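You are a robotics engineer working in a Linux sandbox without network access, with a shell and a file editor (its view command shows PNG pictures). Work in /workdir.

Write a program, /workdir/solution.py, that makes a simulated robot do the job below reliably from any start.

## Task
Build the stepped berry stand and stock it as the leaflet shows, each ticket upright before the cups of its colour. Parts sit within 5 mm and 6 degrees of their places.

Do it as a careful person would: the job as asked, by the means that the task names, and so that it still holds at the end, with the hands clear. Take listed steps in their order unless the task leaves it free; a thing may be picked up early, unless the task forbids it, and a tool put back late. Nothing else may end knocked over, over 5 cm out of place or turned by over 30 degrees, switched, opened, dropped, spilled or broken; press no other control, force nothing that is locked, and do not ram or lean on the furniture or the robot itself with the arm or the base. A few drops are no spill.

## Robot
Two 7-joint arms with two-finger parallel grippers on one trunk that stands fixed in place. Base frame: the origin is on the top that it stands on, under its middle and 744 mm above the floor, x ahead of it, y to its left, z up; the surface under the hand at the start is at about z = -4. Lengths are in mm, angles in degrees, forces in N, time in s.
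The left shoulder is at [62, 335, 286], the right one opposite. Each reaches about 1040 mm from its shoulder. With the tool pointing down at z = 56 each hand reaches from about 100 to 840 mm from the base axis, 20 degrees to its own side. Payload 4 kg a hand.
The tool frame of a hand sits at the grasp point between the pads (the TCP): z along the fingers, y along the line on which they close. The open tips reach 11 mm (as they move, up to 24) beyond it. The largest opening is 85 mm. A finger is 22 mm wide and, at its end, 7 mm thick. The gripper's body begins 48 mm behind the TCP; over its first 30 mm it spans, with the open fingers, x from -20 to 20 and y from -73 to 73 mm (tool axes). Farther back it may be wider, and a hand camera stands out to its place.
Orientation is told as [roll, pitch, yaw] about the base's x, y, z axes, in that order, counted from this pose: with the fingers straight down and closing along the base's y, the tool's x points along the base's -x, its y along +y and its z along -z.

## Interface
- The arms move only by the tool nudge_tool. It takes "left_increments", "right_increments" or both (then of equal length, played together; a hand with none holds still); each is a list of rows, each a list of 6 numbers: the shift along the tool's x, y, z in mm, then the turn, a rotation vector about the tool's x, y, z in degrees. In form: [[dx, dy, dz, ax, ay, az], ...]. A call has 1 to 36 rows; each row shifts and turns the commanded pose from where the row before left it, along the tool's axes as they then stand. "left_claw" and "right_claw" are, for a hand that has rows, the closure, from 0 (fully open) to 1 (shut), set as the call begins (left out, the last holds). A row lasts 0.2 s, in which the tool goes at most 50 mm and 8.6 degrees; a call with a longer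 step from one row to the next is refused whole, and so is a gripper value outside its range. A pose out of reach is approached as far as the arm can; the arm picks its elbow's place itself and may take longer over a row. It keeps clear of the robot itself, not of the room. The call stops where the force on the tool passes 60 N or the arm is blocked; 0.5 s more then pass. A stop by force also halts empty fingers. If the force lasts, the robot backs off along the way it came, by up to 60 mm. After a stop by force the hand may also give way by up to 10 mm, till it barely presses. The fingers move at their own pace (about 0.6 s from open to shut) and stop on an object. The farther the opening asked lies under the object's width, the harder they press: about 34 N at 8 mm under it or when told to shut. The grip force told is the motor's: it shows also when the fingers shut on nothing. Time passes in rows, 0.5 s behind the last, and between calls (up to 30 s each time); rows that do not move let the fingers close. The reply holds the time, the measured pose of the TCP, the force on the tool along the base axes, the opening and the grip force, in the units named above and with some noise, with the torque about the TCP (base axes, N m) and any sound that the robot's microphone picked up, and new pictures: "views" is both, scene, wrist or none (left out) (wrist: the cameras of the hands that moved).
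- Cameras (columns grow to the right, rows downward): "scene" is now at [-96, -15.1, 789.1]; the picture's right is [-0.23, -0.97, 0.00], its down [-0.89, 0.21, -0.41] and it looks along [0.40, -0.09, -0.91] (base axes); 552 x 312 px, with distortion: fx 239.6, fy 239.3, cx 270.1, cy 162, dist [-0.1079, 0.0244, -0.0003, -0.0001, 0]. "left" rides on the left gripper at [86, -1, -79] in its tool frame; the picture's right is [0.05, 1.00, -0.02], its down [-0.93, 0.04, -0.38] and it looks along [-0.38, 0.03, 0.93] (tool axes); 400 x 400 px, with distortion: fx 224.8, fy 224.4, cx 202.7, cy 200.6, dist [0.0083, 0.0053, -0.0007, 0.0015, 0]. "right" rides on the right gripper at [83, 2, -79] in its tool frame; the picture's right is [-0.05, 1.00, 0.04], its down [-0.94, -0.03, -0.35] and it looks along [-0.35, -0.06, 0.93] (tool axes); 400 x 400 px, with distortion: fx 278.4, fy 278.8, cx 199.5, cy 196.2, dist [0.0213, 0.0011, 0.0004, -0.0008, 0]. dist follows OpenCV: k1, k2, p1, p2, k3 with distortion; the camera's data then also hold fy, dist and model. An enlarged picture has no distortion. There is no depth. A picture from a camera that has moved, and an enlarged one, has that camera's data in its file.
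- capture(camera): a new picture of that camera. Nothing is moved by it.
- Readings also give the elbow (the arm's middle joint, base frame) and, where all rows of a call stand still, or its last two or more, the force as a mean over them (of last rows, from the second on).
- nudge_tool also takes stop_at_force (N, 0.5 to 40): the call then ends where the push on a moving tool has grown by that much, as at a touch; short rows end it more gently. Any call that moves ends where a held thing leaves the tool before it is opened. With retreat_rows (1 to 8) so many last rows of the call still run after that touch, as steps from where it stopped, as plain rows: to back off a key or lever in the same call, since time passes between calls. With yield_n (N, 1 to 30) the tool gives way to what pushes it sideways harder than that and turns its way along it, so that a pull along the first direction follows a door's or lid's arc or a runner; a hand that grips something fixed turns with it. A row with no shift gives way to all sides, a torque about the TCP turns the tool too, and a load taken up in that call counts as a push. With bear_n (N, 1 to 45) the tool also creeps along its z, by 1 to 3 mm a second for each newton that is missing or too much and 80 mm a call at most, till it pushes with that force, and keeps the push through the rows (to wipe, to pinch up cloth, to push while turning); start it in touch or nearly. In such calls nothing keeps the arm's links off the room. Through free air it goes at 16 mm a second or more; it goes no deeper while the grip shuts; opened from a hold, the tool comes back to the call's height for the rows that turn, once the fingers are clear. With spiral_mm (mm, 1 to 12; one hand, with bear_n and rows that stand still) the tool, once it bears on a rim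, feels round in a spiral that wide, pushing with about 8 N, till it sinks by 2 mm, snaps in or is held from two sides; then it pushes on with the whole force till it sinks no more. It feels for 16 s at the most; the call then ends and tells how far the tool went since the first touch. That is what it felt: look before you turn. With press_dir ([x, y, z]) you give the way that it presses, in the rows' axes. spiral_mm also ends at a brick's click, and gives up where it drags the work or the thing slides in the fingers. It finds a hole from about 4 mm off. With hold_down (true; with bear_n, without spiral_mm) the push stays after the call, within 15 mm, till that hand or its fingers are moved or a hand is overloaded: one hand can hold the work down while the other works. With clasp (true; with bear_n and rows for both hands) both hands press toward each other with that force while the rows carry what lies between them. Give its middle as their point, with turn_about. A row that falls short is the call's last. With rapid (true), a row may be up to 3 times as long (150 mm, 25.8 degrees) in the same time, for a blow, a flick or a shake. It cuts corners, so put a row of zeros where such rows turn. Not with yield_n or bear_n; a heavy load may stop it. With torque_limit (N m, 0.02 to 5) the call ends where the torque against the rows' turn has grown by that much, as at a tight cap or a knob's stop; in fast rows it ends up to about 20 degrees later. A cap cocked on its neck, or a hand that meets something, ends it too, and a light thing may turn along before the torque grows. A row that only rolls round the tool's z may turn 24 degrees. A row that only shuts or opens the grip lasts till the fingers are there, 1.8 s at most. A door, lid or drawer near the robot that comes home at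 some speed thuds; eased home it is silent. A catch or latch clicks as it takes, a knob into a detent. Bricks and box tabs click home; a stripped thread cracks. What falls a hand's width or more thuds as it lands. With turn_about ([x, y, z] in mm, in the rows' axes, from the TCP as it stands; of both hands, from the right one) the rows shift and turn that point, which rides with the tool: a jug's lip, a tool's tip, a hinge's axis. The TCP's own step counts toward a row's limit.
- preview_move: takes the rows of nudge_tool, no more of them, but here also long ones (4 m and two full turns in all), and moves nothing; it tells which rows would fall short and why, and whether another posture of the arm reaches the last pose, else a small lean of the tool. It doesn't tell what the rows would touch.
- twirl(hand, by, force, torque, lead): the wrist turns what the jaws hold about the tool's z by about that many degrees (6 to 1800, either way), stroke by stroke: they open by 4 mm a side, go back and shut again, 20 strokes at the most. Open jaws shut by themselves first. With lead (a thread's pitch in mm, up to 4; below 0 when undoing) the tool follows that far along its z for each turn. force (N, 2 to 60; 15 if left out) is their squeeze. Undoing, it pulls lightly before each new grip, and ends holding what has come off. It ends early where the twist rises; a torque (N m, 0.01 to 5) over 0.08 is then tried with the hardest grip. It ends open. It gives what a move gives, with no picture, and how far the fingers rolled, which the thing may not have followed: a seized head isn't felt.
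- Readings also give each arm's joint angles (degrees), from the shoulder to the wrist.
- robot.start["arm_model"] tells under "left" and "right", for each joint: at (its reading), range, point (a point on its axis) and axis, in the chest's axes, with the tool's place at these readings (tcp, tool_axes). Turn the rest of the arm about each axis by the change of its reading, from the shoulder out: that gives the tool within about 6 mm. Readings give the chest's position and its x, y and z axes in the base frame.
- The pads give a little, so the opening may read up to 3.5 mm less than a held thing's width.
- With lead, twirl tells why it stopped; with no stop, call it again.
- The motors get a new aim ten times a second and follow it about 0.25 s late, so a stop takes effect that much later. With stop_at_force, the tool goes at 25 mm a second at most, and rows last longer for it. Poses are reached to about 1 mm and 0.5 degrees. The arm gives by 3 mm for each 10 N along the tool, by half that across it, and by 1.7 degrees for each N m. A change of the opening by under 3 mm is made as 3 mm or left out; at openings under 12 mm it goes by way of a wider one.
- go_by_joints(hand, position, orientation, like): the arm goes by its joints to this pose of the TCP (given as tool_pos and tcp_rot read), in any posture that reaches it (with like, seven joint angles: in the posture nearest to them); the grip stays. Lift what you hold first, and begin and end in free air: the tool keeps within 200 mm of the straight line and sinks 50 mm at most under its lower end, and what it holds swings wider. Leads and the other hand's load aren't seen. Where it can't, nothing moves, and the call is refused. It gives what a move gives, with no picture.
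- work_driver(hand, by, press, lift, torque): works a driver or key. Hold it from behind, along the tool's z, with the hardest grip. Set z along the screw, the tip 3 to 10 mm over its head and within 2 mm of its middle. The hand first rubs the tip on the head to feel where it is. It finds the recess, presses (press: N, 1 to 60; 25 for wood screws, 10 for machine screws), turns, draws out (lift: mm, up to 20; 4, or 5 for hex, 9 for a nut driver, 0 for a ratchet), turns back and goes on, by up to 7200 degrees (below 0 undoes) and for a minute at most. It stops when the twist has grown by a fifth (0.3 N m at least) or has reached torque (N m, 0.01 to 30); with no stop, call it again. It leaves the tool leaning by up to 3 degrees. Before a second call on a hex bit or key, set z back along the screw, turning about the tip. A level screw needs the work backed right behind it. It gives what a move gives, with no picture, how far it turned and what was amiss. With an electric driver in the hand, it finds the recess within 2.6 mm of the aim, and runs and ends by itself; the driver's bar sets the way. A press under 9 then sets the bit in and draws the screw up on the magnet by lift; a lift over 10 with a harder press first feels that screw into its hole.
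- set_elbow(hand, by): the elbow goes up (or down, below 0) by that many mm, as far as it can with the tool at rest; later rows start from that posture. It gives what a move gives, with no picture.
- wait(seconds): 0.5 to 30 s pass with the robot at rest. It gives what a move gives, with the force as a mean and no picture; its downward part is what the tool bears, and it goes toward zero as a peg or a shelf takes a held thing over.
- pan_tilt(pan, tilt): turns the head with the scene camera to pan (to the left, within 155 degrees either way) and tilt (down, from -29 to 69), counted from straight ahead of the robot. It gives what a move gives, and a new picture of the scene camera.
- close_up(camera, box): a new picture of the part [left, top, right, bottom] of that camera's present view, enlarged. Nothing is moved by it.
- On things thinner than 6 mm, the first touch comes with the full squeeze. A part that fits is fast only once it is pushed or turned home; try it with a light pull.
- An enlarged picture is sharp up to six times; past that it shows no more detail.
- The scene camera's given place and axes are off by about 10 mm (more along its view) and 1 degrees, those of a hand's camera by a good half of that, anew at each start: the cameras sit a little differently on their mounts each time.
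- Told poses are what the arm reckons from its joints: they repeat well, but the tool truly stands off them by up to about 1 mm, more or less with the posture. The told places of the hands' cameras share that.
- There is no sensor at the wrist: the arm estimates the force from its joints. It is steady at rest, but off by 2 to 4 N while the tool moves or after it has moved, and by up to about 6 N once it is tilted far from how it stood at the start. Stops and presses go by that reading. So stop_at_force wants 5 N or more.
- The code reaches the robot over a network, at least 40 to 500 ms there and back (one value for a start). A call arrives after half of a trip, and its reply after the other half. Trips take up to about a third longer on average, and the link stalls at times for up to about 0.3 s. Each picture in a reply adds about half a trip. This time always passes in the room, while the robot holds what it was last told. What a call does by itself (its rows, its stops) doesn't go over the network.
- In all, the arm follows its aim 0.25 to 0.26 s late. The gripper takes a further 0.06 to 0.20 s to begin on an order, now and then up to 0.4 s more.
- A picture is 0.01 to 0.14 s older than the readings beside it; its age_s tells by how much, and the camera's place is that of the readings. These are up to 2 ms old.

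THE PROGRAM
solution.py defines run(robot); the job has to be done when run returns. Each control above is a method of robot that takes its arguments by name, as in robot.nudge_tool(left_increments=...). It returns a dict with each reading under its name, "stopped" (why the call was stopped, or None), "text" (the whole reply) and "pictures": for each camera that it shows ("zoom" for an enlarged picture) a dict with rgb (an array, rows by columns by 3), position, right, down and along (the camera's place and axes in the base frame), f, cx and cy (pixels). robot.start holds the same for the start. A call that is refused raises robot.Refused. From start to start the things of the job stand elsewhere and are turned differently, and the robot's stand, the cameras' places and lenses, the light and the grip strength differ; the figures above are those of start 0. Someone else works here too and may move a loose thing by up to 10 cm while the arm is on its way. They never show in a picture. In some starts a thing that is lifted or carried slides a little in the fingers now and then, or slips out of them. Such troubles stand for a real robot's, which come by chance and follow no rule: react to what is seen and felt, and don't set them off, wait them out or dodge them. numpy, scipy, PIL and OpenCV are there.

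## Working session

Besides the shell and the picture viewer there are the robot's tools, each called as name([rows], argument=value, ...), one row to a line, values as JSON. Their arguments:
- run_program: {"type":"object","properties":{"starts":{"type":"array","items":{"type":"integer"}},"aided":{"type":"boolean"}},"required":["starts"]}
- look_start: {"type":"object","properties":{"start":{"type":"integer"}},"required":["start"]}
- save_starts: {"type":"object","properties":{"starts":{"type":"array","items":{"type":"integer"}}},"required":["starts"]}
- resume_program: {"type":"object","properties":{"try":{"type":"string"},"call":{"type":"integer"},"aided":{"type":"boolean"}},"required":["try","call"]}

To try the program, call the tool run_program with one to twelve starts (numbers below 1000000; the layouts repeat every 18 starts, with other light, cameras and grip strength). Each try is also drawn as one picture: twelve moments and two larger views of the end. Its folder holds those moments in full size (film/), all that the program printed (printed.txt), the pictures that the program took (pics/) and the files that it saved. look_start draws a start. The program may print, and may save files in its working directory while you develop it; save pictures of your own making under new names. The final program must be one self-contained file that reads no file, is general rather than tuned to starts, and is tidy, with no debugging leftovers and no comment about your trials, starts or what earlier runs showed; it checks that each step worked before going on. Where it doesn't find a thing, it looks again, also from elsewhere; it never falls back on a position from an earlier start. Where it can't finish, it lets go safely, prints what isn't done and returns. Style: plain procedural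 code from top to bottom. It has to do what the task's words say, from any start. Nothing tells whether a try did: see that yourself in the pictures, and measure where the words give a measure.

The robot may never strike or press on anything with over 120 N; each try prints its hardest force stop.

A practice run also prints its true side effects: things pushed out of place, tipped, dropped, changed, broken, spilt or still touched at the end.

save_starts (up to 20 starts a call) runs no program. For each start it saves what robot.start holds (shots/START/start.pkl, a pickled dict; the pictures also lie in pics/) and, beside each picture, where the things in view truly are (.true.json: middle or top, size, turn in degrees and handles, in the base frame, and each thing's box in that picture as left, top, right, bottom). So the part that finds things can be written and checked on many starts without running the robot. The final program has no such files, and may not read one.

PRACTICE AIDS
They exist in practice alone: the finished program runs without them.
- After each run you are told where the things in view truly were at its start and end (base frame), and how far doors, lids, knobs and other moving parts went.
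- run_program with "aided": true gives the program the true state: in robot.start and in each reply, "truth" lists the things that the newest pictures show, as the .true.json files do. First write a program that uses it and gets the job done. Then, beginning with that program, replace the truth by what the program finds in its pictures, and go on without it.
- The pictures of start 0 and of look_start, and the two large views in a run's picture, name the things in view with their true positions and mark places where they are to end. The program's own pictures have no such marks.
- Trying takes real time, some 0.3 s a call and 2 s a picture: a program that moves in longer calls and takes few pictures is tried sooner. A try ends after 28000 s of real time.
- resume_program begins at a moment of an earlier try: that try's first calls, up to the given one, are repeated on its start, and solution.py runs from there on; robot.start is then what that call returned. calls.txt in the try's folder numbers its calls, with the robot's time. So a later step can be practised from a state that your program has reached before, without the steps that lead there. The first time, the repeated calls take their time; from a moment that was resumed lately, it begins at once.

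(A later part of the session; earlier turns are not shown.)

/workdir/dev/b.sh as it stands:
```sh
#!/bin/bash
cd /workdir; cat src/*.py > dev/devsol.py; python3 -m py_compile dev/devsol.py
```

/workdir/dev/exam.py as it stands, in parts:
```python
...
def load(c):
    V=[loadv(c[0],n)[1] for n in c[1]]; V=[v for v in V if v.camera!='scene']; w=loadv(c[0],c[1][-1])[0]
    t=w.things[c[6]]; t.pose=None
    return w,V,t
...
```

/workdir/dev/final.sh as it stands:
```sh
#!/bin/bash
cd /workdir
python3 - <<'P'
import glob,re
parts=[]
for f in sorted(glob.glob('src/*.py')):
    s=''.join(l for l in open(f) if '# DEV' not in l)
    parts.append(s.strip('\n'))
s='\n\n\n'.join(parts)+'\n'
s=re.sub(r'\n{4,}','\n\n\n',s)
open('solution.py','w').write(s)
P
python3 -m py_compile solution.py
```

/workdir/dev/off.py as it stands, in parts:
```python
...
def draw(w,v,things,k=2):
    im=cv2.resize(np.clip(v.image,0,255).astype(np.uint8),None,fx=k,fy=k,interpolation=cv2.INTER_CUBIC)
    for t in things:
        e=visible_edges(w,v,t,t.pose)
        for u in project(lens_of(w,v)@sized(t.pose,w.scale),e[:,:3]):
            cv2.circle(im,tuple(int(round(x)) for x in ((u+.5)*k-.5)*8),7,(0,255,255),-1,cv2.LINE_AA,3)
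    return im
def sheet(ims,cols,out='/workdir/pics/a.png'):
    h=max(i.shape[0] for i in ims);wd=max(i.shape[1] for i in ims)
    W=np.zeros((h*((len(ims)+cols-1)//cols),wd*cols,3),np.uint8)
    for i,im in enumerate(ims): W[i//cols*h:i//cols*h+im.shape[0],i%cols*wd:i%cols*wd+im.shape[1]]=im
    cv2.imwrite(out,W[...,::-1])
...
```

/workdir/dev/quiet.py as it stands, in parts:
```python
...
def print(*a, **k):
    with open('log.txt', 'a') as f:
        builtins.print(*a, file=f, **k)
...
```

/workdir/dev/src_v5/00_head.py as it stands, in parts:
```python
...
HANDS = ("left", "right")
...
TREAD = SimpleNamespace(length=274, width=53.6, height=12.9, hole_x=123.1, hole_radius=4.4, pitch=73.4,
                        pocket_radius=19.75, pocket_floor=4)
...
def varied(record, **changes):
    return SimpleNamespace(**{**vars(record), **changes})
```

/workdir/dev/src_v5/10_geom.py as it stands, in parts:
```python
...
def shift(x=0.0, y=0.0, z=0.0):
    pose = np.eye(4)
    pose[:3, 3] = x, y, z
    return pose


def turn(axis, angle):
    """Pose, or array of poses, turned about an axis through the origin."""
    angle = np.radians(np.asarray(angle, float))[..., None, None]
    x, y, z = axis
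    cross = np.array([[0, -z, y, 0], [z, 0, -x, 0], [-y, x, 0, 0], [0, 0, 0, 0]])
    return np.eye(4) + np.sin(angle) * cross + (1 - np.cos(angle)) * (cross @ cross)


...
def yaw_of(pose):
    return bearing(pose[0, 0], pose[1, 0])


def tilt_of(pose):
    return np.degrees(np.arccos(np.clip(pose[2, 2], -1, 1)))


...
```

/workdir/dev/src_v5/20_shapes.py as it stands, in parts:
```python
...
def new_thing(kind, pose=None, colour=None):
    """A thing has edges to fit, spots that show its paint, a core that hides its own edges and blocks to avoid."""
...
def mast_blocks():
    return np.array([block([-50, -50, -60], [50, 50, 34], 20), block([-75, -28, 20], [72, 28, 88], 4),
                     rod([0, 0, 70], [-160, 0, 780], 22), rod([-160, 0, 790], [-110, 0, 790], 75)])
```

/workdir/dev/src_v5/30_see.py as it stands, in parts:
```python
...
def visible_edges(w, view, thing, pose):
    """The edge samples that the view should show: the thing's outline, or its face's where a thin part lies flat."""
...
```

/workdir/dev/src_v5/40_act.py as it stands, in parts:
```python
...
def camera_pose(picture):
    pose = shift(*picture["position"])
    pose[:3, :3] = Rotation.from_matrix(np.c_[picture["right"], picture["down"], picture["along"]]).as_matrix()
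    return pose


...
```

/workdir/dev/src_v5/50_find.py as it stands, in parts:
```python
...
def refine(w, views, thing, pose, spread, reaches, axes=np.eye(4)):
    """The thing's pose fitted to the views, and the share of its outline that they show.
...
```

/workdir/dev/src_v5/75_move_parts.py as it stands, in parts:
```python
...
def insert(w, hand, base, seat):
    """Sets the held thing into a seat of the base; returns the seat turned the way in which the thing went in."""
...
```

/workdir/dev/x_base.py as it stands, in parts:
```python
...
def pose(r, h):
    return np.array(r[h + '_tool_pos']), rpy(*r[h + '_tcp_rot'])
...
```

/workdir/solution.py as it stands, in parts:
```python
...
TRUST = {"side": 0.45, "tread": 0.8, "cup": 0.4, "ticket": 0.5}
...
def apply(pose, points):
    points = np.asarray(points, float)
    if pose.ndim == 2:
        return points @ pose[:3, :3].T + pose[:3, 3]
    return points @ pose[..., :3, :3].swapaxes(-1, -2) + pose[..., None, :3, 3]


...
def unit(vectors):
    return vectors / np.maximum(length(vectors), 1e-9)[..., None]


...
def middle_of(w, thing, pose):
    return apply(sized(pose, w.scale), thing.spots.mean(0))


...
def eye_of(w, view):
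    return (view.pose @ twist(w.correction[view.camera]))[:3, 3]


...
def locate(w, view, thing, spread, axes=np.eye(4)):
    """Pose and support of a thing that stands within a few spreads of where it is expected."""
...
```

```bash
cd /workdir && cat runs/082_start72008/pics/246_zoom.json; sed -n 333,341p solution.py; sed -n 607,655p solution.py; sed -n 844,866p solution.py; sed -n 1946,1968p solution.py; sed -n 1605,1615p solution.py; sed -n 1130,1149p solution.py; sed -n 1385,1425p solution.py
```

```text
{"position": [241.2, 470.6, 59.9], "right": [0.8776, -0.4776, -0.0415], "down": [-0.1784, -0.4056, 0.8964], "along": [-0.445, -0.7793, -0.4412], "f": 278.9, "cx": 193.5, "cy": 206.1, "age_s": 0.043}def tread_shape():
    t = TREAD
    edges = [solid_edges(oblong(0, 0, 0, t.length, t.width), oblong(0, 0, t.height, t.length, t.width), WOODEN, 8)]
    edges += [ring_edges(circle(i * t.pitch, 0, t.height, t.pocket_radius), -BRIGHT, 8) for i in (-1, 0, 1)]
    edges += [ring_edges(circle(i * t.hole_x, 0, t.height, t.hole_radius, 16), -BRIGHT, 8) for i in (-1, 1)]
    blocks = [block([-t.length / 2, -t.width / 2, 0], [t.length / 2, t.width / 2, t.height])]
    return np.vstack(edges), np.array(blocks), np.vstack([oblong(0, 0, t.height, x, 34) for x in (74, 200, 254)])


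def find_steps(view, pixels, inward, tints, reach):
    """Offset and strength of the colour step nearest to each expected edge point."""
    offsets = np.arange(-reach - 3, reach + 3.01, 0.5)
    sideways = inward[:, None, None, ::-1] * [1, -1] * np.array([-1.5, -0.5, 0.5, 1.5])[:, None]
    across = pixels[:, None, None] + inward[:, None, None] * offsets[:, None, None]
    colours = sample(view.image, across + sideways).mean(2)
    slope = ndimage.gaussian_filter1d((colours * tints[:, None]).sum(-1), 1.8, axis=1, order=1) * 2
    slope /= colours.mean((1, 2))[:, None] + 15
    before, middle, after = slope[:, 4:-6], slope[:, 5:-5], slope[:, 6:-4]
    peaks = np.where((middle >= before) & (middle > after), np.maximum(middle, 0), 0)
    best = np.arange(len(pixels)), np.argmax(peaks / (1 + (offsets[5:-5] / reach) ** 2), 1)
    fine = 0.25 * (after[best] - before[best]) / np.maximum(2 * middle[best] - before[best] - after[best], 1e-9)
    return offsets[5:-5][best[1]] + np.clip(fine, -0.25, 0.25), peaks[best]


def fit(sights, matrices, spread, reaches, guess=0.0):
    """Finds the unknowns that lay edge samples on the pictures' edges.

    sights pairs views with samples, matrices(unknowns) gives each pair's projection and spread says how far
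    the unknowns may stray from zero. Returns them, their uncertainty and the share of samples found per pair.
    """
    spread = np.asarray(spread, float)
    values = guess + np.zeros(len(spread))
    for reach in reaches:
        found, weights = [], []
        for (view, edges), matrix in zip(sights, matrices(values)):
            pixels, inward = edge_pixels(matrix, edges)
            offset, strength = find_steps(view, pixels, inward, edges[:, 12:], reach)
            found.append((edges[:, :3], pixels + inward * offset[:, None], inward))
            weights.append(np.clip((strength - 0.008) / 0.05, 0, 1))
        weights = np.concatenate(weights)

        def misses(unknowns):
            return np.concatenate([((project(matrix, points) - pixels) * inward).sum(1)
                                   for (points, pixels, inward), matrix in zip(found, matrices(unknowns))])

        miss = misses(values)
        rates = np.stack([misses(values + 0.001 * step) - miss for step in np.diag(spread)], 1) / 0.001
        for tolerance in reach * np.array([0.8, 0.5, 0.3, 0.25]):
            weighted = rates.T * (weights / (1 + (miss / tolerance) ** 2) ** 2 / (3 * tolerance) ** 2)
            doubt = np.linalg.inv(weighted @ rates + np.eye(len(spread)))
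            step = -doubt @ (weighted @ miss + values / spread)
            values, miss = values + step * spread, miss + rates @ step
    good = np.split((np.abs(miss) < 1.2) & (weights > 0.1), np.cumsum([len(edges) for _, edges in sights])[:-1])
    return values, np.sqrt(np.diag(doubt)) * spread, np.array([hits.mean() for hits in good])


# ---------------------------------------------------------------- moving

def camera_pose(picture):
    pose = shift(*picture["position"])
    pose[:3, :3] = Rotation.from_matrix(np.c_[picture["right"], picture["down"], picture["along"]]).as_matrix()
    return pose


def snap(w, camera, box=None):
    """An undistorted view, white balanced, with the robot's shape at that moment, less the camera's own housing.

    The told poses of a hand and of its camera jitter against each other, so a hand's view has a tool pose of its own.
    """
    box = [int(value) for value in ([0, 0, *w.cameras[camera]["size"]] if box is None else box)]
    picture = call(w, "close_up", camera=camera, box=box)["pictures"]["zoom"]
    pose, robot = camera_pose(picture), np.vstack([arm_blocks(w, "left"), arm_blocks(w, "right"), mast_blocks()[:-1]])
    view = SimpleNamespace(camera=camera, pose=pose, focal=picture["f"], middle=np.r_[picture["cx"], picture["cy"]],
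                           image=(picture["rgb"] * w.balance[camera]).astype(np.float32), maps={},
                           robot=robot[block_distances(pose[:3, 3], robot) > 25])
    if camera in HANDS:
        w.mount[camera] = between(w.mount[camera], inverse(tool_of(w, camera)) @ pose, 0.12)
        view.tool = pose @ inverse(w.mount[camera])
    return view


def pinch(w, hand, opening):
    """Closes the fingers bit by bit until they press lightly; they take no short steps, so each begins wider."""
    for opening in opening - 0.12 * np.arange(30):
        set_fingers(w, hand, opening + 3.6)
        set_fingers(w, hand, opening)
        if grip_force(w, hand) > 1.5:
            break


def grip_board(w, hand, thing, grip, on_thing):
    """Grips firmly, but a ticket only lightly where it is taken edge to edge; tells whether the fingers hold it."""
    for short in (28, 0):
        close_in(w, hand, thing, on_thing @ shift(z=-short))
    last_look(w, hand, thing)
    if thing.kind == "ticket" and grip.width > 20:
        set_fingers(w, hand, grip.width + 4)
        feel(w, hand, shift(z=-4) @ tool_of(w, hand), 1)
        pinch(w, hand, grip.width + 0.8)
    else:
        set_fingers(w, hand, grip.width - np.interp(w.strength, STRENGTHS, SQUEEZE))
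    if w.reading[hand + "_width"] < grip.width + 2.5 and feels_load(w, hand):
        take_hold(w, hand, thing, grip, tool_of(w, hand))
    return w.held[hand] is thing
def lose(w, thing):
    thing.last_seen, thing.pose, thing.seat = middle_of(w, thing, thing.pose), None, None


def doubt(w, thing):
    """After a failed pick, a thing is looked at anew if it has fallen over or has been missed again and again."""
    if thing.pose is not None and not any(w.held.values()):
        if tilt_of(thing.pose) > 10 or sum(thing.misses.values()) % 3 == 0:
            lose(w, thing)


def find_upright(w, view, thing, around=None):
    """Looks for a loose thing that stands as it was laid out."""
    step, angle = search_steps(thing)
    places = free_places(w, view, step, around) + RACK.floor * Z * bool(thing.sunk)
    places = places[clearance(places[:, None] + 8 * Z, 0.0, part_blocks(w, [thing])) > 14]
    turns = turn(Z, np.arange(0, 360 / len(likenesses(thing)), angle))
    starts = search(w, view, thing, places, turns, step, 4, 0.6 if thing.colour else 0.7)
    if not thing.colour:
        starts += [pose for start in starts for pose in sharpened(w, view, thing, start)]
    pose, trust = best_match(w, [view], thing, starts, [step, step, 0.5, 0.1, 0.1, 5])
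    # A board that is mostly out of sight would match any straight edge.
    if trust <= FOUND[thing.kind] or not thing.colour and len(visible_edges(w, view, thing, pose)) < 90:
        return False
    thing.pose = pose
    if thing.sunk:
        rack = swollen(new_thing("slot").blocks, 1) if thing.colour else block([-112, -22, -4], [112, 22, 16])
        thing.rack, w.room[id(thing)] = pose, moved(rack, pose, w.scale)
    return True


def grips(w, thing):
    """The ways to hold the thing, cheapest first; the dearest ones serve when it has fallen over."""
    s, plain, leans = w.scale, np.eye(4), np.array([0, 12, -12, 24, -24, 36, -36, 48, -48])
    spins = turn(Z, [0, 180])
    if thing.kind == "cup":
        # Leaning finger tips slip over a cup's rim, where level ones may catch.
        rim, width = s * (CUP.rim - 1) * Z, 2 * s * CUP.rim_radius
        found = [new_grip(rim, width, depth, plain, side * lean, 8 - depth / 2 + 8 * (lean < 20))
                 for depth in (16, 12) for lean in (14, 24, 32, 40, 48, 58, 68, 82, 100, 118) for side in (1, -1)]
    elif thing.kind == "side":
        found = [new_grip(s * np.array([6, 0, z]), s * SIDE.thickness, 14, spin, lean, (z - 50) / 20 + 3 * i)
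                 for z in (50, 56) for i, spin in enumerate(spins) for lean in leans]
        found += [low_grip(s * np.array([x, face * SIDE.thickness / 2, top / 2]), s * top, 1.5,
                           turn(X, 90 * face) @ spin, lean, cost)
                  for x, top, cost in ((-12, SIDE.low + SIDE.rise, 10), (-40, SIDE.low, 14))
                  for face in (-1, 1) for spin in spins for lean in leans]
    elif thing.kind == "tread":
        found = [low_grip(x * X, s * TREAD.width, 2.5, plain, lean, abs(x) / 10 + abs(lean) / 12)
                 for x in (0, 25, -25, 50, -50, 75, -75, 100, -100) for lean in leans]
        found += [low_grip(s * (x * X + TREAD.height * Z), s * TREAD.width, 1.5, turn(X, 180), lean, 10 + x / 10)
                  for x in (0, 60) for lean in (0, 25, 45)]
        found += [new_grip(s * np.array([x, 14, TREAD.height / 2]), s * TREAD.height, 14, turn(X, -90) @ spin, lean, 10)
                  for x in (-37, 37) for spin in spins for lean in (0, 25, 45)]
    else:
        # A ticket is held by its faces, near the end away from the camera, so that the knuckles pass between the cups.
        found = [new_grip([x * s, 0, s * TICKET.height - 5], s * TICKET.thickness, 7, plain, lean, abs(x - 17) / 10)
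                 for x in (17, 22, 8, -17) for lean in leans]
        flat, underside = turn(X, -90), -s * TICKET.thickness / 2
        found += [low_grip(underside * Y + 27 * s * Z, s * TICKET.length, 0.7, flat @ turn(Z, -90) @ spin, lean, 30)
                  for spin in spins for lean in [*leans, 60]]
        found += [low_grip(np.array([0, underside, s * TICKET.height / 2]), s * TICKET.height, 0.7, flat @ spin, 0, 32)
                  for spin in spins]
    body, fitting = moved(thing.blocks, plain, s), []
    for grip in found:
        balls = beads(hand_blocks(grip.width)[:5], 8)
        if clearance(apply(grip.pose, balls[:, :3])[None], balls[:, 3], body)[0] > 3:
            fitting += [varied(grip, hand=hand, opening=min(grip.width + spare, 85), cost=grip.cost + 5 * i)
                        for i, spare in enumerate(SPARES) for hand in HANDS]
    return sorted(fitting, key=lambda grip: grip.cost)
```

```bash
cd /workdir && bash dev/b.sh && cat > /tmp/t1.py <<'EOF'
import sys,json; sys.path.insert(0,'/workdir/dev')
from off import *
def jv(r,n,cam='right'):
    p=json.load(open(f'{r}/pics/{n:03d}_zoom.json')); im=cv2.imread(f'{r}/pics/{n:03d}_zoom.png')[...,::-1].astype(np.float32)
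    return SimpleNamespace(camera=cam,pose=camera_pose(p),focal=p['f'],middle=np.r_[p['cx'],p['cy']],image=np.ascontiguousarray(im),maps={},robot=mast_blocks()[:-1])
r='/workdir/runs/082_start72008'
t=new_thing('tread',None,None)
w=SimpleNamespace(correction={c:np.zeros(7) for c in HANDS+('scene',)},scale=0.932,things=[t],held={'left':None,'right':None},table=4-0.932*TREAD.height/2)
t.pose=shift(207,398,w.table)@turn(Z,-121)
print('228',refine(w,[jv(r,228)],t,t.pose,[3,3,2,.5,.5,2],[10,8,5,3,2,2])[1])
v=jv(r,269); best=max((refine(w,[v],t,shift(207+dx,398+dy,w.table)@turn(Z,-121+a),[8,8,1,.2,.2,5],[14,10,8,5,3,2,2]) for dx in range(-60,10,10) for dy in range(-70,0,10) for a in(-4,0,4)),key=lambda p:p[1])
t.pose=best[0]; print(t.pose[:3,3],yaw_of(t.pose),best[1])
ims=[]
for n in (269,271,273,246,315,341):
    v=jv(r,n); out=[]
    for sp in ([3,3,.3,.1,.1,2],[3,3,1,.3,.3,2],[3,3,2,.6,.6,2]):
        p,s=refine(w,[v],t,t.pose,sp,[12,12,8,3,2,2]); out.append((round(s,2),np.round(p[:3,3]-t.pose[:3,3],1),round(tilt_of(p),2)))
    print(n,len(visible_edges(w,v,t,p)),out)
    ims.append(draw(w,v,[varied(t,pose=p)],1.5) if False else None)
    old=t.pose; t.pose=p; ims[-1]=draw(w,v,[t],1.5); t.pose=old
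sheet(ims,3)
EOF
python3 /tmp/t1.py
```

```text
228 0.7623762376237624
[163.41 344.04  -0.16] -121.24535443332248 0.9248826291079812
269 211 [(np.float64(0.92), array([0. , 0.2, 0.1]), np.float64(0.09)), (np.float64(0.91), array([0.5, 0.8, 0.6]), np.float64(0.27)), (np.float64(0.91), array([0.6, 0.9, 0.7]), np.float64(0.3))]
271 196 [(np.float64(0.77), array([-0.3, -0.3,  0.3]), np.float64(0.06)), (np.float64(0.84), array([0.5, 0.7, 0.9]), np.float64(0.29)), (np.float64(0.84), array([0.5, 0.7, 0.9]), np.float64(0.31))]
273 172 [(np.float64(0.68), array([ 0.2, -0.2,  0.3]), np.float64(0.06)), (np.float64(0.78), array([0.9, 0.7, 0.7]), np.float64(0.26)), (np.float64(0.78), array([0.9, 0.7, 0.7]), np.float64(0.28))]
246 170 [(np.float64(0.7), array([-0.3, -0.6,  0.4]), np.float64(0.04)), (np.float64(0.79), array([0.7, 0.6, 1. ]), np.float64(0.24)), (np.float64(0.79), array([0.7, 0.6, 1. ]), np.float64(0.27))]
315 170 [(np.float64(0.7), array([ 0.3, -0.4,  0.3]), np.float64(0.06)), (np.float64(0.75), array([1. , 0.5, 0.8]), np.float64(0.23)), (np.float64(0.75), array([1. , 0.5, 0.8]), np.float64(0.24))]
341 171 [(np.float64(0.63), array([-0.7, -1. ,  0.4]), np.float64(0.02)), (np.float64(0.78), array([0.7, 0.5, 1.2]), np.float64(0.23)), (np.float64(0.78), array([0.7, 0.5, 1.2]), np.float64(0.26))]
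```

View /workdir/pics/a.png

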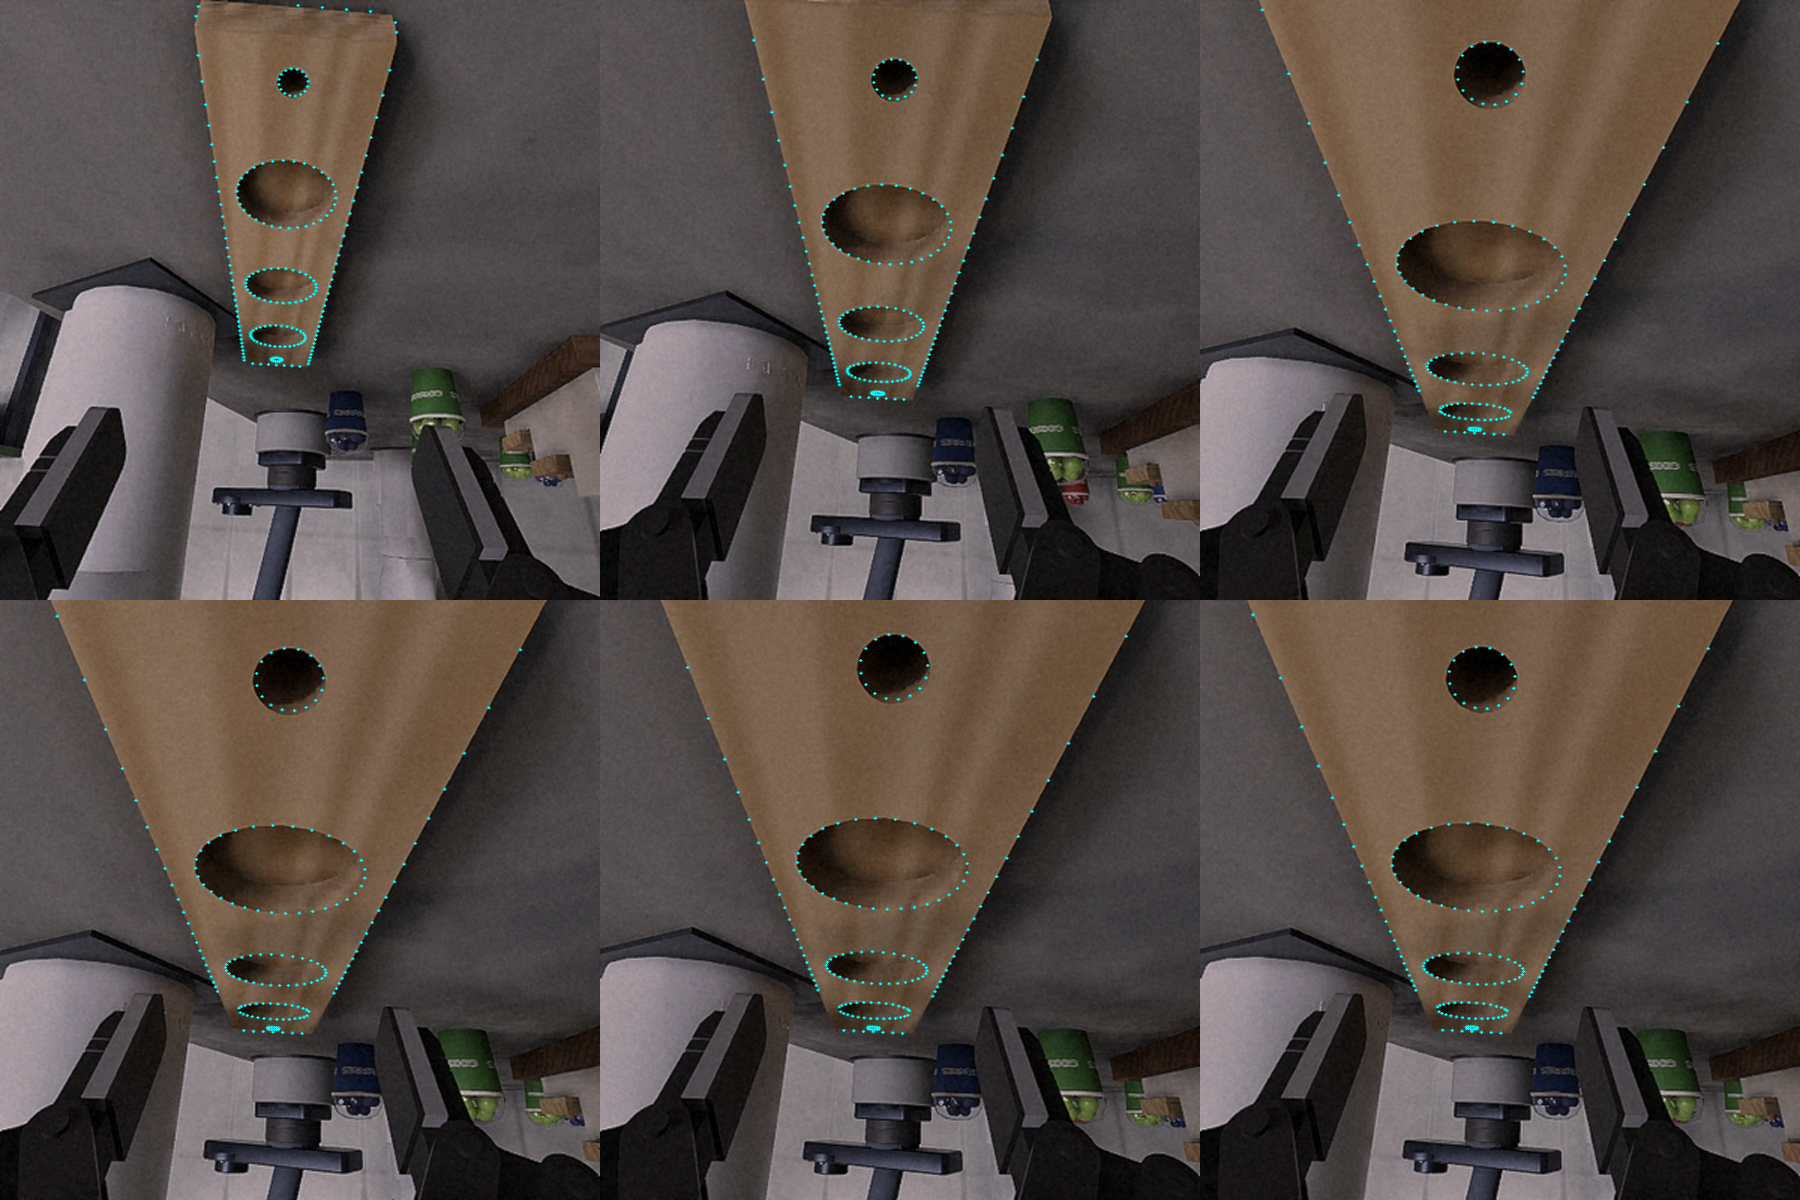

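```bash
cd /workdir && sed -n 53,58p solution.py; sed -n 1775,1843p solution.py; grep -n "TRUST\[" solution.py; python3 - <<'EOF'
src=open('/tmp/t1.py').read()
exec(src[:src.index('ims=[]')])
true=t.pose
for n in (230,242,244,246,269,271,273,315,341,363):
    v=jv(r,n); out=[]
    for d in (0,-68,68,-30,30,12):
        t.pose=true@shift(x=d); p,s=locate(varied(w,balance={'right':np.ones(3)}),v,t,[3,3,.3,.1,.1,2]) if 0 else refine(w,[v],t,t.pose,[3,3,.3,.1,.1,2],[12,12,3,2,2])
        out.append('%d: slant %.2f sup %.2f'%(d,unit(eye_of(w,v)-middle_of(w,t,p))[2],s))
    print(n,' | '.join(out))
EOF
```

```text
LEANING = {"side": (30, -30, 60, -60), "tread": (30, 60), "cup": (40, 120), "ticket": (30, 60)}
# Share of its outline that has to show for a part to count as seen where it is expected, and as found elsewhere.
TRUST = {"side": 0.45, "tread": 0.8, "cup": 0.4, "ticket": 0.5}
FOUND = {"plinth": 0.7, "side": 0.7, "tread": 0.84, "cup": 0.56, "ticket": 0.72}
THIN = ("side", "ticket")

def ends_in_place(w, view, thing, pose):
    """Tells whether the edges across a thin part are where the pose puts them; edge-on, they alone betray a slide."""
    edges = visible_edges(w, view, thing, pose)
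    edges = edges[np.abs(edges[:, 4]) > 0.9]
    if len(edges) < 2:
        return True
    offset, strength = find_steps(view, *edge_pixels(lens_of(w, view) @ sized(pose, w.scale), edges), edges[:, 12:], 14)
    return strength @ (np.abs(offset) < 3.2) > 0.4 * (strength + 0.01).sum()


def track_board(w, view, grasp, thing):
    """The pose of a held flat part; notes in the grasp when it has slid."""
    tool, axes = view.tool, shift(*-view.tool[:3, 3]) @ view.tool
    steady, support = refine(w, [view], thing, tool @ grasp.hold, [0.4, 0.8, 0.3, 0.3, 0.15, 0.3], [3, 2, 2], axes)
    if grasp.edge_on:
        grasp.slid |= grasp.false_alarms < 2 and not ends_in_place(w, view, thing, steady)
        grasp.evidence += support ** 4
        grasp.hold = between(grasp.hold, inverse(tool) @ steady, support ** 4 / grasp.evidence)
        return tool @ grasp.hold
    slid, better = locate(w, view, thing, [3, 0.8, 3, 0.4, 4, 0.4], axes)
    needed = 0.93 if thing.kind == "ticket" and support > 0.3 else 0.4  # a swung ticket's face looks much the same
    if better < needed or better < support + 0.05 or gap(slid, steady)[0] < 2.5 and support > 0.65:
        return steady
    grasp.hold = inverse(tool) @ slid
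    return slid


def feels_load(w, hand):
    return w.reading[hand + "_width"] > 1.5 and grip_force(w, hand) > 0.2


def check_hold(w, hand):
    """Updates how the thing sits in the fingers; returns the view."""
    view, thing, grasp = snap(w, hand), w.held[hand], w.grasp[hand]
    pose = track_cup(w, view, grasp, thing) if thing.kind == "cup" else None
    if pose is None and feels_load(w, hand):
        pose = thing.pose if thing.kind == "cup" else track_board(w, view, grasp, thing)
    if pose is None:
        w.held[hand] = None
        lose(w, thing)
        set_fingers(w, hand, grasp.release)
        raise Trouble(f"the {thing.name} slipped out")
    thing.pose, w.hold[hand] = pose, inverse(view.tool) @ pose
    return view


def measure_slide(w, hand):
    """Shows the scene camera the face of a part that the hand's camera sees edge-on, to measure how it is held."""
    thing, grasp, side = w.held[hand], w.grasp[hand], np.sign(w.arms[hand].shoulder[1])
    back_off(w, hand)
    places = grid([240, 0], [421, 241], 60, [240, 300]) * [1, side, 1]
    facing = [shift(*place) @ turn(Z, bearing(*(w.head[:2, 3] - place[:2])) - 90) @ turn(X, 35) for place in places]
    visit(w, hand, np.array([pose @ turn(Z, spin) @ DOWN for pose in facing for spin in (0, 180)]))
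    close, tool = check_hold(w, hand), tool_of(w, hand)
    face, axes = snap_at(w, "scene", apply(thing.pose, thing.edges[:, :3] * 1.5 - 15 * Z)), shift(*-tool[:3, 3]) @ tool
    pose, support = locate(w, face, thing, [8, 0.5, 8, 0.3, 10, 0.3], axes)
    if support > 0.5:
        pose = refine(w, [face, close], thing, pose, [3, 0.5, 3, 0.3, 3, 0.3], [6, 4, 3, 2, 2], axes)[0]
        pose = refine(w, [close], thing, pose, [2, 0.8, 0.2, 0.3, 0.1, 0.3], [5, 3, 2, 2], axes)[0]
    if support > 0.5 and max(gap(pose, thing.pose)) > 1:
        thing.pose, grasp.evidence = pose, 0.2
        w.hold[hand] = grasp.hold = inverse(tool) @ pose
    else:
        grasp.false_alarms += 1
    grasp.slid = False


# ---------------------------------------------------------------- picking and placing

1676:    if support > TRUST[thing.kind]:
1702:        if trust > TRUST[other.kind]:
1877:    if support > TRUST[thing.kind]:
228 0.7623762376237624
[163.41 344.04  -0.16] -121.24535443332248 0.9248826291079812
230 0: slant 0.45 sup 0.92 | -68: slant 0.60 sup 0.61 | 68: slant 0.36 sup 0.59 | -30: slant 0.50 sup 0.41 | 30: slant 0.40 sup 0.38 | 12: slant 0.43 sup 0.45
242 0: slant 0.49 sup 0.92 | -68: slant 0.66 sup 0.71 | 68: slant 0.38 sup 0.57 | -30: slant 0.56 sup 0.49 | 30: slant 0.44 sup 0.46 | 12: slant 0.47 sup 0.46
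244 0: slant 0.41 sup 0.81 | -68: slant 0.60 sup 0.66 | 68: slant 0.30 sup 0.64 | -30: slant 0.48 sup 0.39 | 30: slant 0.35 sup 0.40 | 12: slant 0.38 sup 0.43
246 0: slant 0.30 sup 0.70 | -68: slant 0.51 sup 0.53 | 68: slant 0.21 sup 0.45 | -30: slant 0.37 sup 0.26 | 30: slant 0.26 sup 0.29 | 12: slant 0.29 sup 0.23
269 0: slant 0.49 sup 0.92 | -68: slant 0.66 sup 0.71 | 68: slant 0.38 sup 0.57 | -30: slant 0.56 sup 0.47 | 30: slant 0.44 sup 0.46 | 12: slant 0.47 sup 0.45
271 0: slant 0.41 sup 0.77 | -68: slant 0.60 sup 0.63 | 68: slant 0.30 sup 0.56 | -30: slant 0.48 sup 0.37 | 30: slant 0.35 sup 0.40 | 12: slant 0.39 sup 0.38
273 0: slant 0.31 sup 0.68 | -68: slant 0.52 sup 0.59 | 68: slant 0.22 sup 0.43 | -30: slant 0.38 sup 0.31 | 30: slant 0.26 sup 0.35 | 12: slant 0.30 sup 0.28
315 0: slant 0.31 sup 0.70 | -68: slant 0.52 sup 0.55 | 68: slant 0.22 sup 0.43 | -30: slant 0.38 sup 0.29 | 30: slant 0.26 sup 0.33 | 12: slant 0.30 sup 0.27
341 0: slant 0.31 sup 0.63 | -68: slant 0.51 sup 0.51 | 68: slant 0.22 sup 0.43 | -30: slant 0.38 sup 0.23 | 30: slant 0.26 sup 0.26 | 12: slant 0.30 sup 0.30
363 0: slant 0.55 sup 0.93 | -68: slant 0.70 sup 0.65 | 68: slant 0.45 sup 0.55 | -30: slant 0.61 sup 0.41 | 30: slant 0.50 sup 0.51 | 12: slant 0.53 sup 0.51
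```

```bash
cd /workdir && f=$(grep -l "^def check_loose" src/*.py) && python3 - "$f" <<'EOF'
import sys
f=sys.argv[1]; s=open(f).read()
a='''    """Updates the place of a thing that is about to be taken."""\n'''
b='''    """Updates the place of a thing that is about to be taken; a camera that is low down makes out less of it."""\n'''
assert s.count(a)==1; s=s.replace(a,b)
a='''    if support > TRUST[thing.kind]:
        thing.pose = pose
    elif not find_upright'''
b='''    if support > min(TRUST[thing.kind], np.interp(eye_of(w, view)[2] - w.table, [60, 105], [0.6, 0.8])):
        thing.pose = pose
    elif not find_upright'''
assert s.count(a)==1; s=s.replace(a,b)
open(f,'w').write(s)
EOF
bash dev/final.sh; diff solution.py dev/final_v5.py; cp solution.py dev/final_v6.py; awk 'length>120' solution.py | wc -l
```

```text
1672c1672
<     """Updates the place of a thing that is about to be taken; a camera that is low down makes out less of it."""
---
>     """Updates the place of a thing that is about to be taken."""
1676c1676
<     if support > min(TRUST[thing.kind], np.interp(eye_of(w, view)[2] - w.table, [60, 105], [0.6, 0.8])):
---
>     if support > TRUST[thing.kind]:
0
```

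run_program(starts=[72008], aided=false)

```text
start 72008: the program ran to its end; ended at 1716 s after 1173 calls; force stops 0; side effects: none; picture: runs/083_start72008/film.png
truly, at the start (base frame, mm): grooved plinth middle [396.0, 38.0, 14.0], turned -21.0 degrees; stepped side middle [576.0, 355.0, 56.0], turned 73.0 degrees; stepped side middle [620.0, 342.0, 56.0], turned 73.0 degrees; cup tread middle [207.0, 398.0, 4.0], turned -121.0 degrees; cup tread middle [373.0, 366.0, 4.0], turned -96.0 degrees; cup tread middle [474.0, 421.0, 4.0], turned -109.0 degrees; cranberry cup middle [166.0, -338.0, 28.0], turned -75.0 degrees; cranberry cup middle [576.0, -322.0, 28.0], turned -45.0 degrees; cranberry cup middle [375.0, -246.0, 28.0], turned -57.0 degrees; cranberry ticket middle [446.0, -271.0, 20.0], turned -96.0 degrees; blueberry cup middle [111.0, 93.0, 28.0], turned -148.0 degrees; blueberry cup middle [341.0, -196.0, 28.0], turned -163.0 degrees; blueberry cup middle [297.0, -364.0, 28.0], turned -156.0 degrees; blueberry ticket middle [439.0, -339.0, 20.0], turned 84.0 degrees; gooseberry cup middle [209.0, 136.0, 28.0], turned -40.0 degrees; gooseberry cup middle [255.0, -217.0, 28.0], turned 61.0 degrees
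truly, at the end (base frame, mm): grooved plinth middle [397.0, 38.0, 14.0], turned -21.0 degrees; stepped side middle [507.0, 6.0, 56.0], turned 69.0 degrees; stepped side middle [294.0, 89.0, 56.0], turned 69.0 degrees; cup tread middle [423.0, 104.0, 101.0], turned 159.0 degrees; cup tread middle [400.0, 48.0, 71.0], turned 159.0 degrees; cup tread middle [378.0, -9.0, 42.0], turned 159.0 degrees; cranberry cup middle [358.0, 130.0, 129.0], turned -143.0 degrees; cranberry cup middle [315.0, 15.0, 70.0], turned 143.0 degrees; cranberry cup middle [336.0, 72.0, 100.0], turned 23.0 degrees; cranberry ticket middle [297.0, -32.0, 37.0], turned -21.0 degrees; blueberry cup middle [423.0, 104.0, 129.0], turned -118.0 degrees; blueberry cup middle [379.0, -9.0, 70.0], turned 116.0 degrees; blueberry cup middle [400.0, 47.0, 100.0], turned 82.0 degrees; blueberry ticket middle [361.0, -57.0, 37.0], turned 159.0 degrees; gooseberry cup middle [487.0, 80.0, 129.0], turned 39.0 degrees; gooseberry cup middle [442.0, -34.0, 70.0], turned -9.0 degrees
Trying again: the fingers did not get hold of the red cup.
The stand is built and stocked.
```

```bash
cd /workdir && cmp solution.py dev/final_v6.py && python3 - <<'EOF'
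import glob,os,cv2,json,numpy as np
fs=sorted(glob.glob('runs/083_start72008/pics/*_zoom.png'),key=lambda f:int(os.path.basename(f).split('_')[0]))
fs=[f for f in fs if 195<=int(os.path.basename(f).split('_')[0])<=300][:36]
ims=[]
for f in fs:
    im=cv2.resize(cv2.imread(f),(180,180),interpolation=cv2.INTER_AREA); im=(255*(im/255)**0.75).astype(np.uint8)
    cv2.putText(im,os.path.basename(f)[:3]+' z%d'%json.load(open(f[:-3]+'json'))['position'][2],(2,14),0,.5,(0,255,255)); ims.append(im)
while len(ims)%9: ims.append(ims[0]*0)
cv2.imwrite('pics/d.png',np.vstack([np.hstack(ims[i:i+9]) for i in range(0,len(ims),9)]))
EOF
sed -n 192,216p runs/082_start72008/calls.txt | tr '\n' ';'; ls dev; cat dev/build.sh
```

```text
192 346.4 s go_by_joints;193 347.6 s wait;194 350.5 s go_by_joints;195 351.7 s wait;196 351.8 s close_up;197 353.6 s nudge_tool;198 353.8 s close_up;199 355.6 s nudge_tool;200 357.2 s nudge_tool;201 358.8 s nudge_tool;202 362.3 s go_by_joints;203 363.5 s wait;204 365.1 s nudge_tool;205 366.3 s nudge_tool;206 366.5 s close_up;207 371.9 s go_by_joints;208 373.0 s wait;209 373.1 s close_up;210 375.0 s nudge_tool;211 375.1 s close_up;212 377.6 s nudge_tool;213 377.7 s close_up;214 379.4 s nudge_tool;215 381.7 s nudge_tool;216 383.5 s nudge_tool;__pycache__
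b.sh
blk.sh
build.sh
c1.py
devsol.py
e1.py
e10.py
e2.py
e3.py
e4.py
e5.py
e6.py
e7.py
e8.py
e9.py
ed.py
ends.py
exam.py
exrun.sh
exshow.py
fall.py
final.sh
final_v1.py
final_v2.py
final_v3.py
final_v4.py
final_v5.py
final_v6.py
g.sh
geo.py
geo2.py
h.sh
h1.py
h2.py
h3.py
kin0.py
lg.sh
lint.py
mont.py
off.py
ortho.py
p1.py
pc.py
q1.py
q2.py
q3.py
q4.py
quiet.py
rec.py
rect0.py
s1.py
s2.py
s3.py
s4.py
s5.py
s6.py
short.py
src_v2
src_v3
src_v4
src_v5
t0.py
t1.py
t2.py
t3.py
t4.py
t5.py
tries.py
v0.py
v1.py
v2.py
v3.py
v4.py
v5.py
v6.py
v7.py
wedge.py
wl.sh
wl2.py
wl3.py
x1.py
x2.py
x3.py
x_base.py
x_cup.py
x_cup2.py
x_cup3.py
x_cup4.py
x_cup5.py
x_cup6.py
x_cup7.py
x_cup8.py
x_drag.py
x_drop.py
x_first.py
x_load.py
x_oval.py
x_rel.py
x_res.py
x_rim.py
x_shuffle.py
x_tr.py
x_truth.py
#!/bin/bash
cd /workdir
cat src/*.py "$@" > solution.py
python3 -m py_compile solution.py
```

View /workdir/pics/d.png

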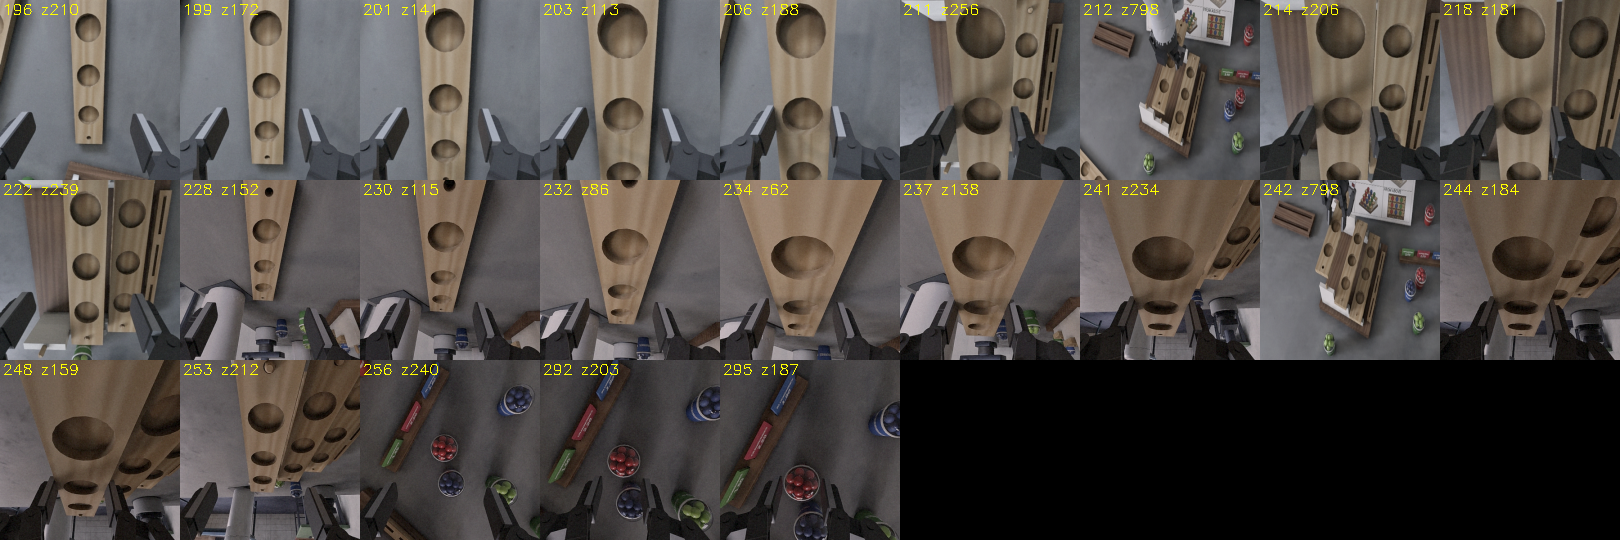

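```bash
cd /workdir && sed -n 1370,1384p solution.py; sed -n 2259,2281p solution.py; cat > dev/x_lean.py <<'EOF'


_grips, _open_steps, _check_loose = grips, open_steps, check_loose


def grips(w, thing):
    found = _grips(w, thing)
    if thing.kind == "tread":
        found = [varied(g, cost=g.cost + 60 * (apply(g.pose, np.array([83., 0, -79]))[2] > 25)) for g in found]
    return sorted(found, key=lambda g: g.cost)


def open_steps(w):
    return [step for step in _open_steps(w) if step[0] in ("side", "tread")]


def check_loose(w, view, thing):
    if thing.kind == "tread":
        print("h%d:%.2f" % (eye_of(w, view)[2] - w.table, locate(w, view, thing, [3, 3, .3, .1, .1, 2])[1]), end=" ")
    _check_loose(w, view, thing)
EOF
cat dev/final_v6.py dev/x_lean.py > /tmp/xs.py && cd /tmp && python3 - <<'EOF'
import xs, numpy as np
from types import SimpleNamespace
g=xs._grips(SimpleNamespace(scale=0.932),xs.new_thing('tread',None,None))
print(sorted({(round(180-xs.tilt_of(x.pose)),round(xs.apply(x.pose,np.array([83.,0,-79]))[2])) for x in g}))
EOF
```

```text
def new_grip(point, width, depth, facing, lean, cost):
    """A way to hold a thing: the pads close on the point, and their tips reach the depth beyond it.

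    Unleaned, the hand comes down the z of the facing pose and closes along its y.
    """
    pose = shift(*point) @ facing @ turn(Y, lean) @ DOWN @ shift(z=depth - tip_reach(width))
    cost += (lean / 16) ** 2
    return SimpleNamespace(pose=pose, width=width, lean=lean, release=min(width + SLACK, 85), cost=cost)


def low_grip(point, width, above, facing, lean, cost):
    """A grip on a flat thing in which the tips stay just above the point on its underside."""
    return new_grip(point + (above + 11 * abs(np.sin(np.radians(lean)))) * facing[:3, 2], width, 0, facing, lean, cost)


def open_steps(w):
    """Names and seats of the parts that the stand still lacks, in the leaflet's order."""
    p = PLINTH
    rows = [(p.groove_y + (i - 1) * SIDE.run, p.groove_floor + SIDE.low + i * SIDE.rise) for i in range(3)]
    steps = [("side", (i * p.groove_x, p.groove_y, p.groove_floor), 90) for i in (-1, 1)]
    steps += [("tread", (0, y, z), 0) for y, z in rows]
    steps += [(f"{colour} cup", (i * TREAD.pitch, y, z + TREAD.pocket_floor), 0)
              for i, colour in enumerate(w.columns, -1) for y, z in rows]
    steps += [(f"{colour} ticket", (i * p.pitch, p.rail_y, p.slot_floor), 0) for i, colour in enumerate(w.columns, -1)]
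    steps = [(name, shift(*w.scale * np.array(place)) @ turn(Z, yaw)) for name, place, yaw in steps]
    return [(name, seat) for name, seat in steps if not any(gap(seat, thing.seat)[0] < 1 for thing in seated(w))]


def do_step(w, name, seat):
    hand = next((hand for hand in HANDS if w.held[hand]), None) or fetch(w, name, seat)
    thing = w.held[hand]
    thing.seat = insert(w, hand, w.plinth, seat)
    view = snap(w, hand)
    check_base(w, view, w.plinth)
    if not check_seat(w, [view], thing):
        raise Trouble(f"the {thing.name} is not in its seat")


[(0, 102), (12, 85), (12, 120), (24, 64), (24, 132), (36, 41), (36, 138), (48, 16), (48, 139), (90, 6), (135, -126), (155, -120), (180, -89)]
```

```bash
cd /workdir && sed -i 's/60 \* (apply(g.pose, np.array(\[83., 0, -79\]))\[2\] > 25)/60 * (not 25 < apply(g.pose, np.array([83., 0, -79]))[2] < 50)/' dev/x_lean.py && grep -n "60 \*" dev/x_lean.py && cat dev/final_v6.py dev/x_lean.py > solution.py && python3 -m py_compile solution.py && echo built
```

```text
9:        found = [varied(g, cost=g.cost + 60 * (not 25 < apply(g.pose, np.array([83., 0, -79]))[2] < 50)) for g in found]
built
```

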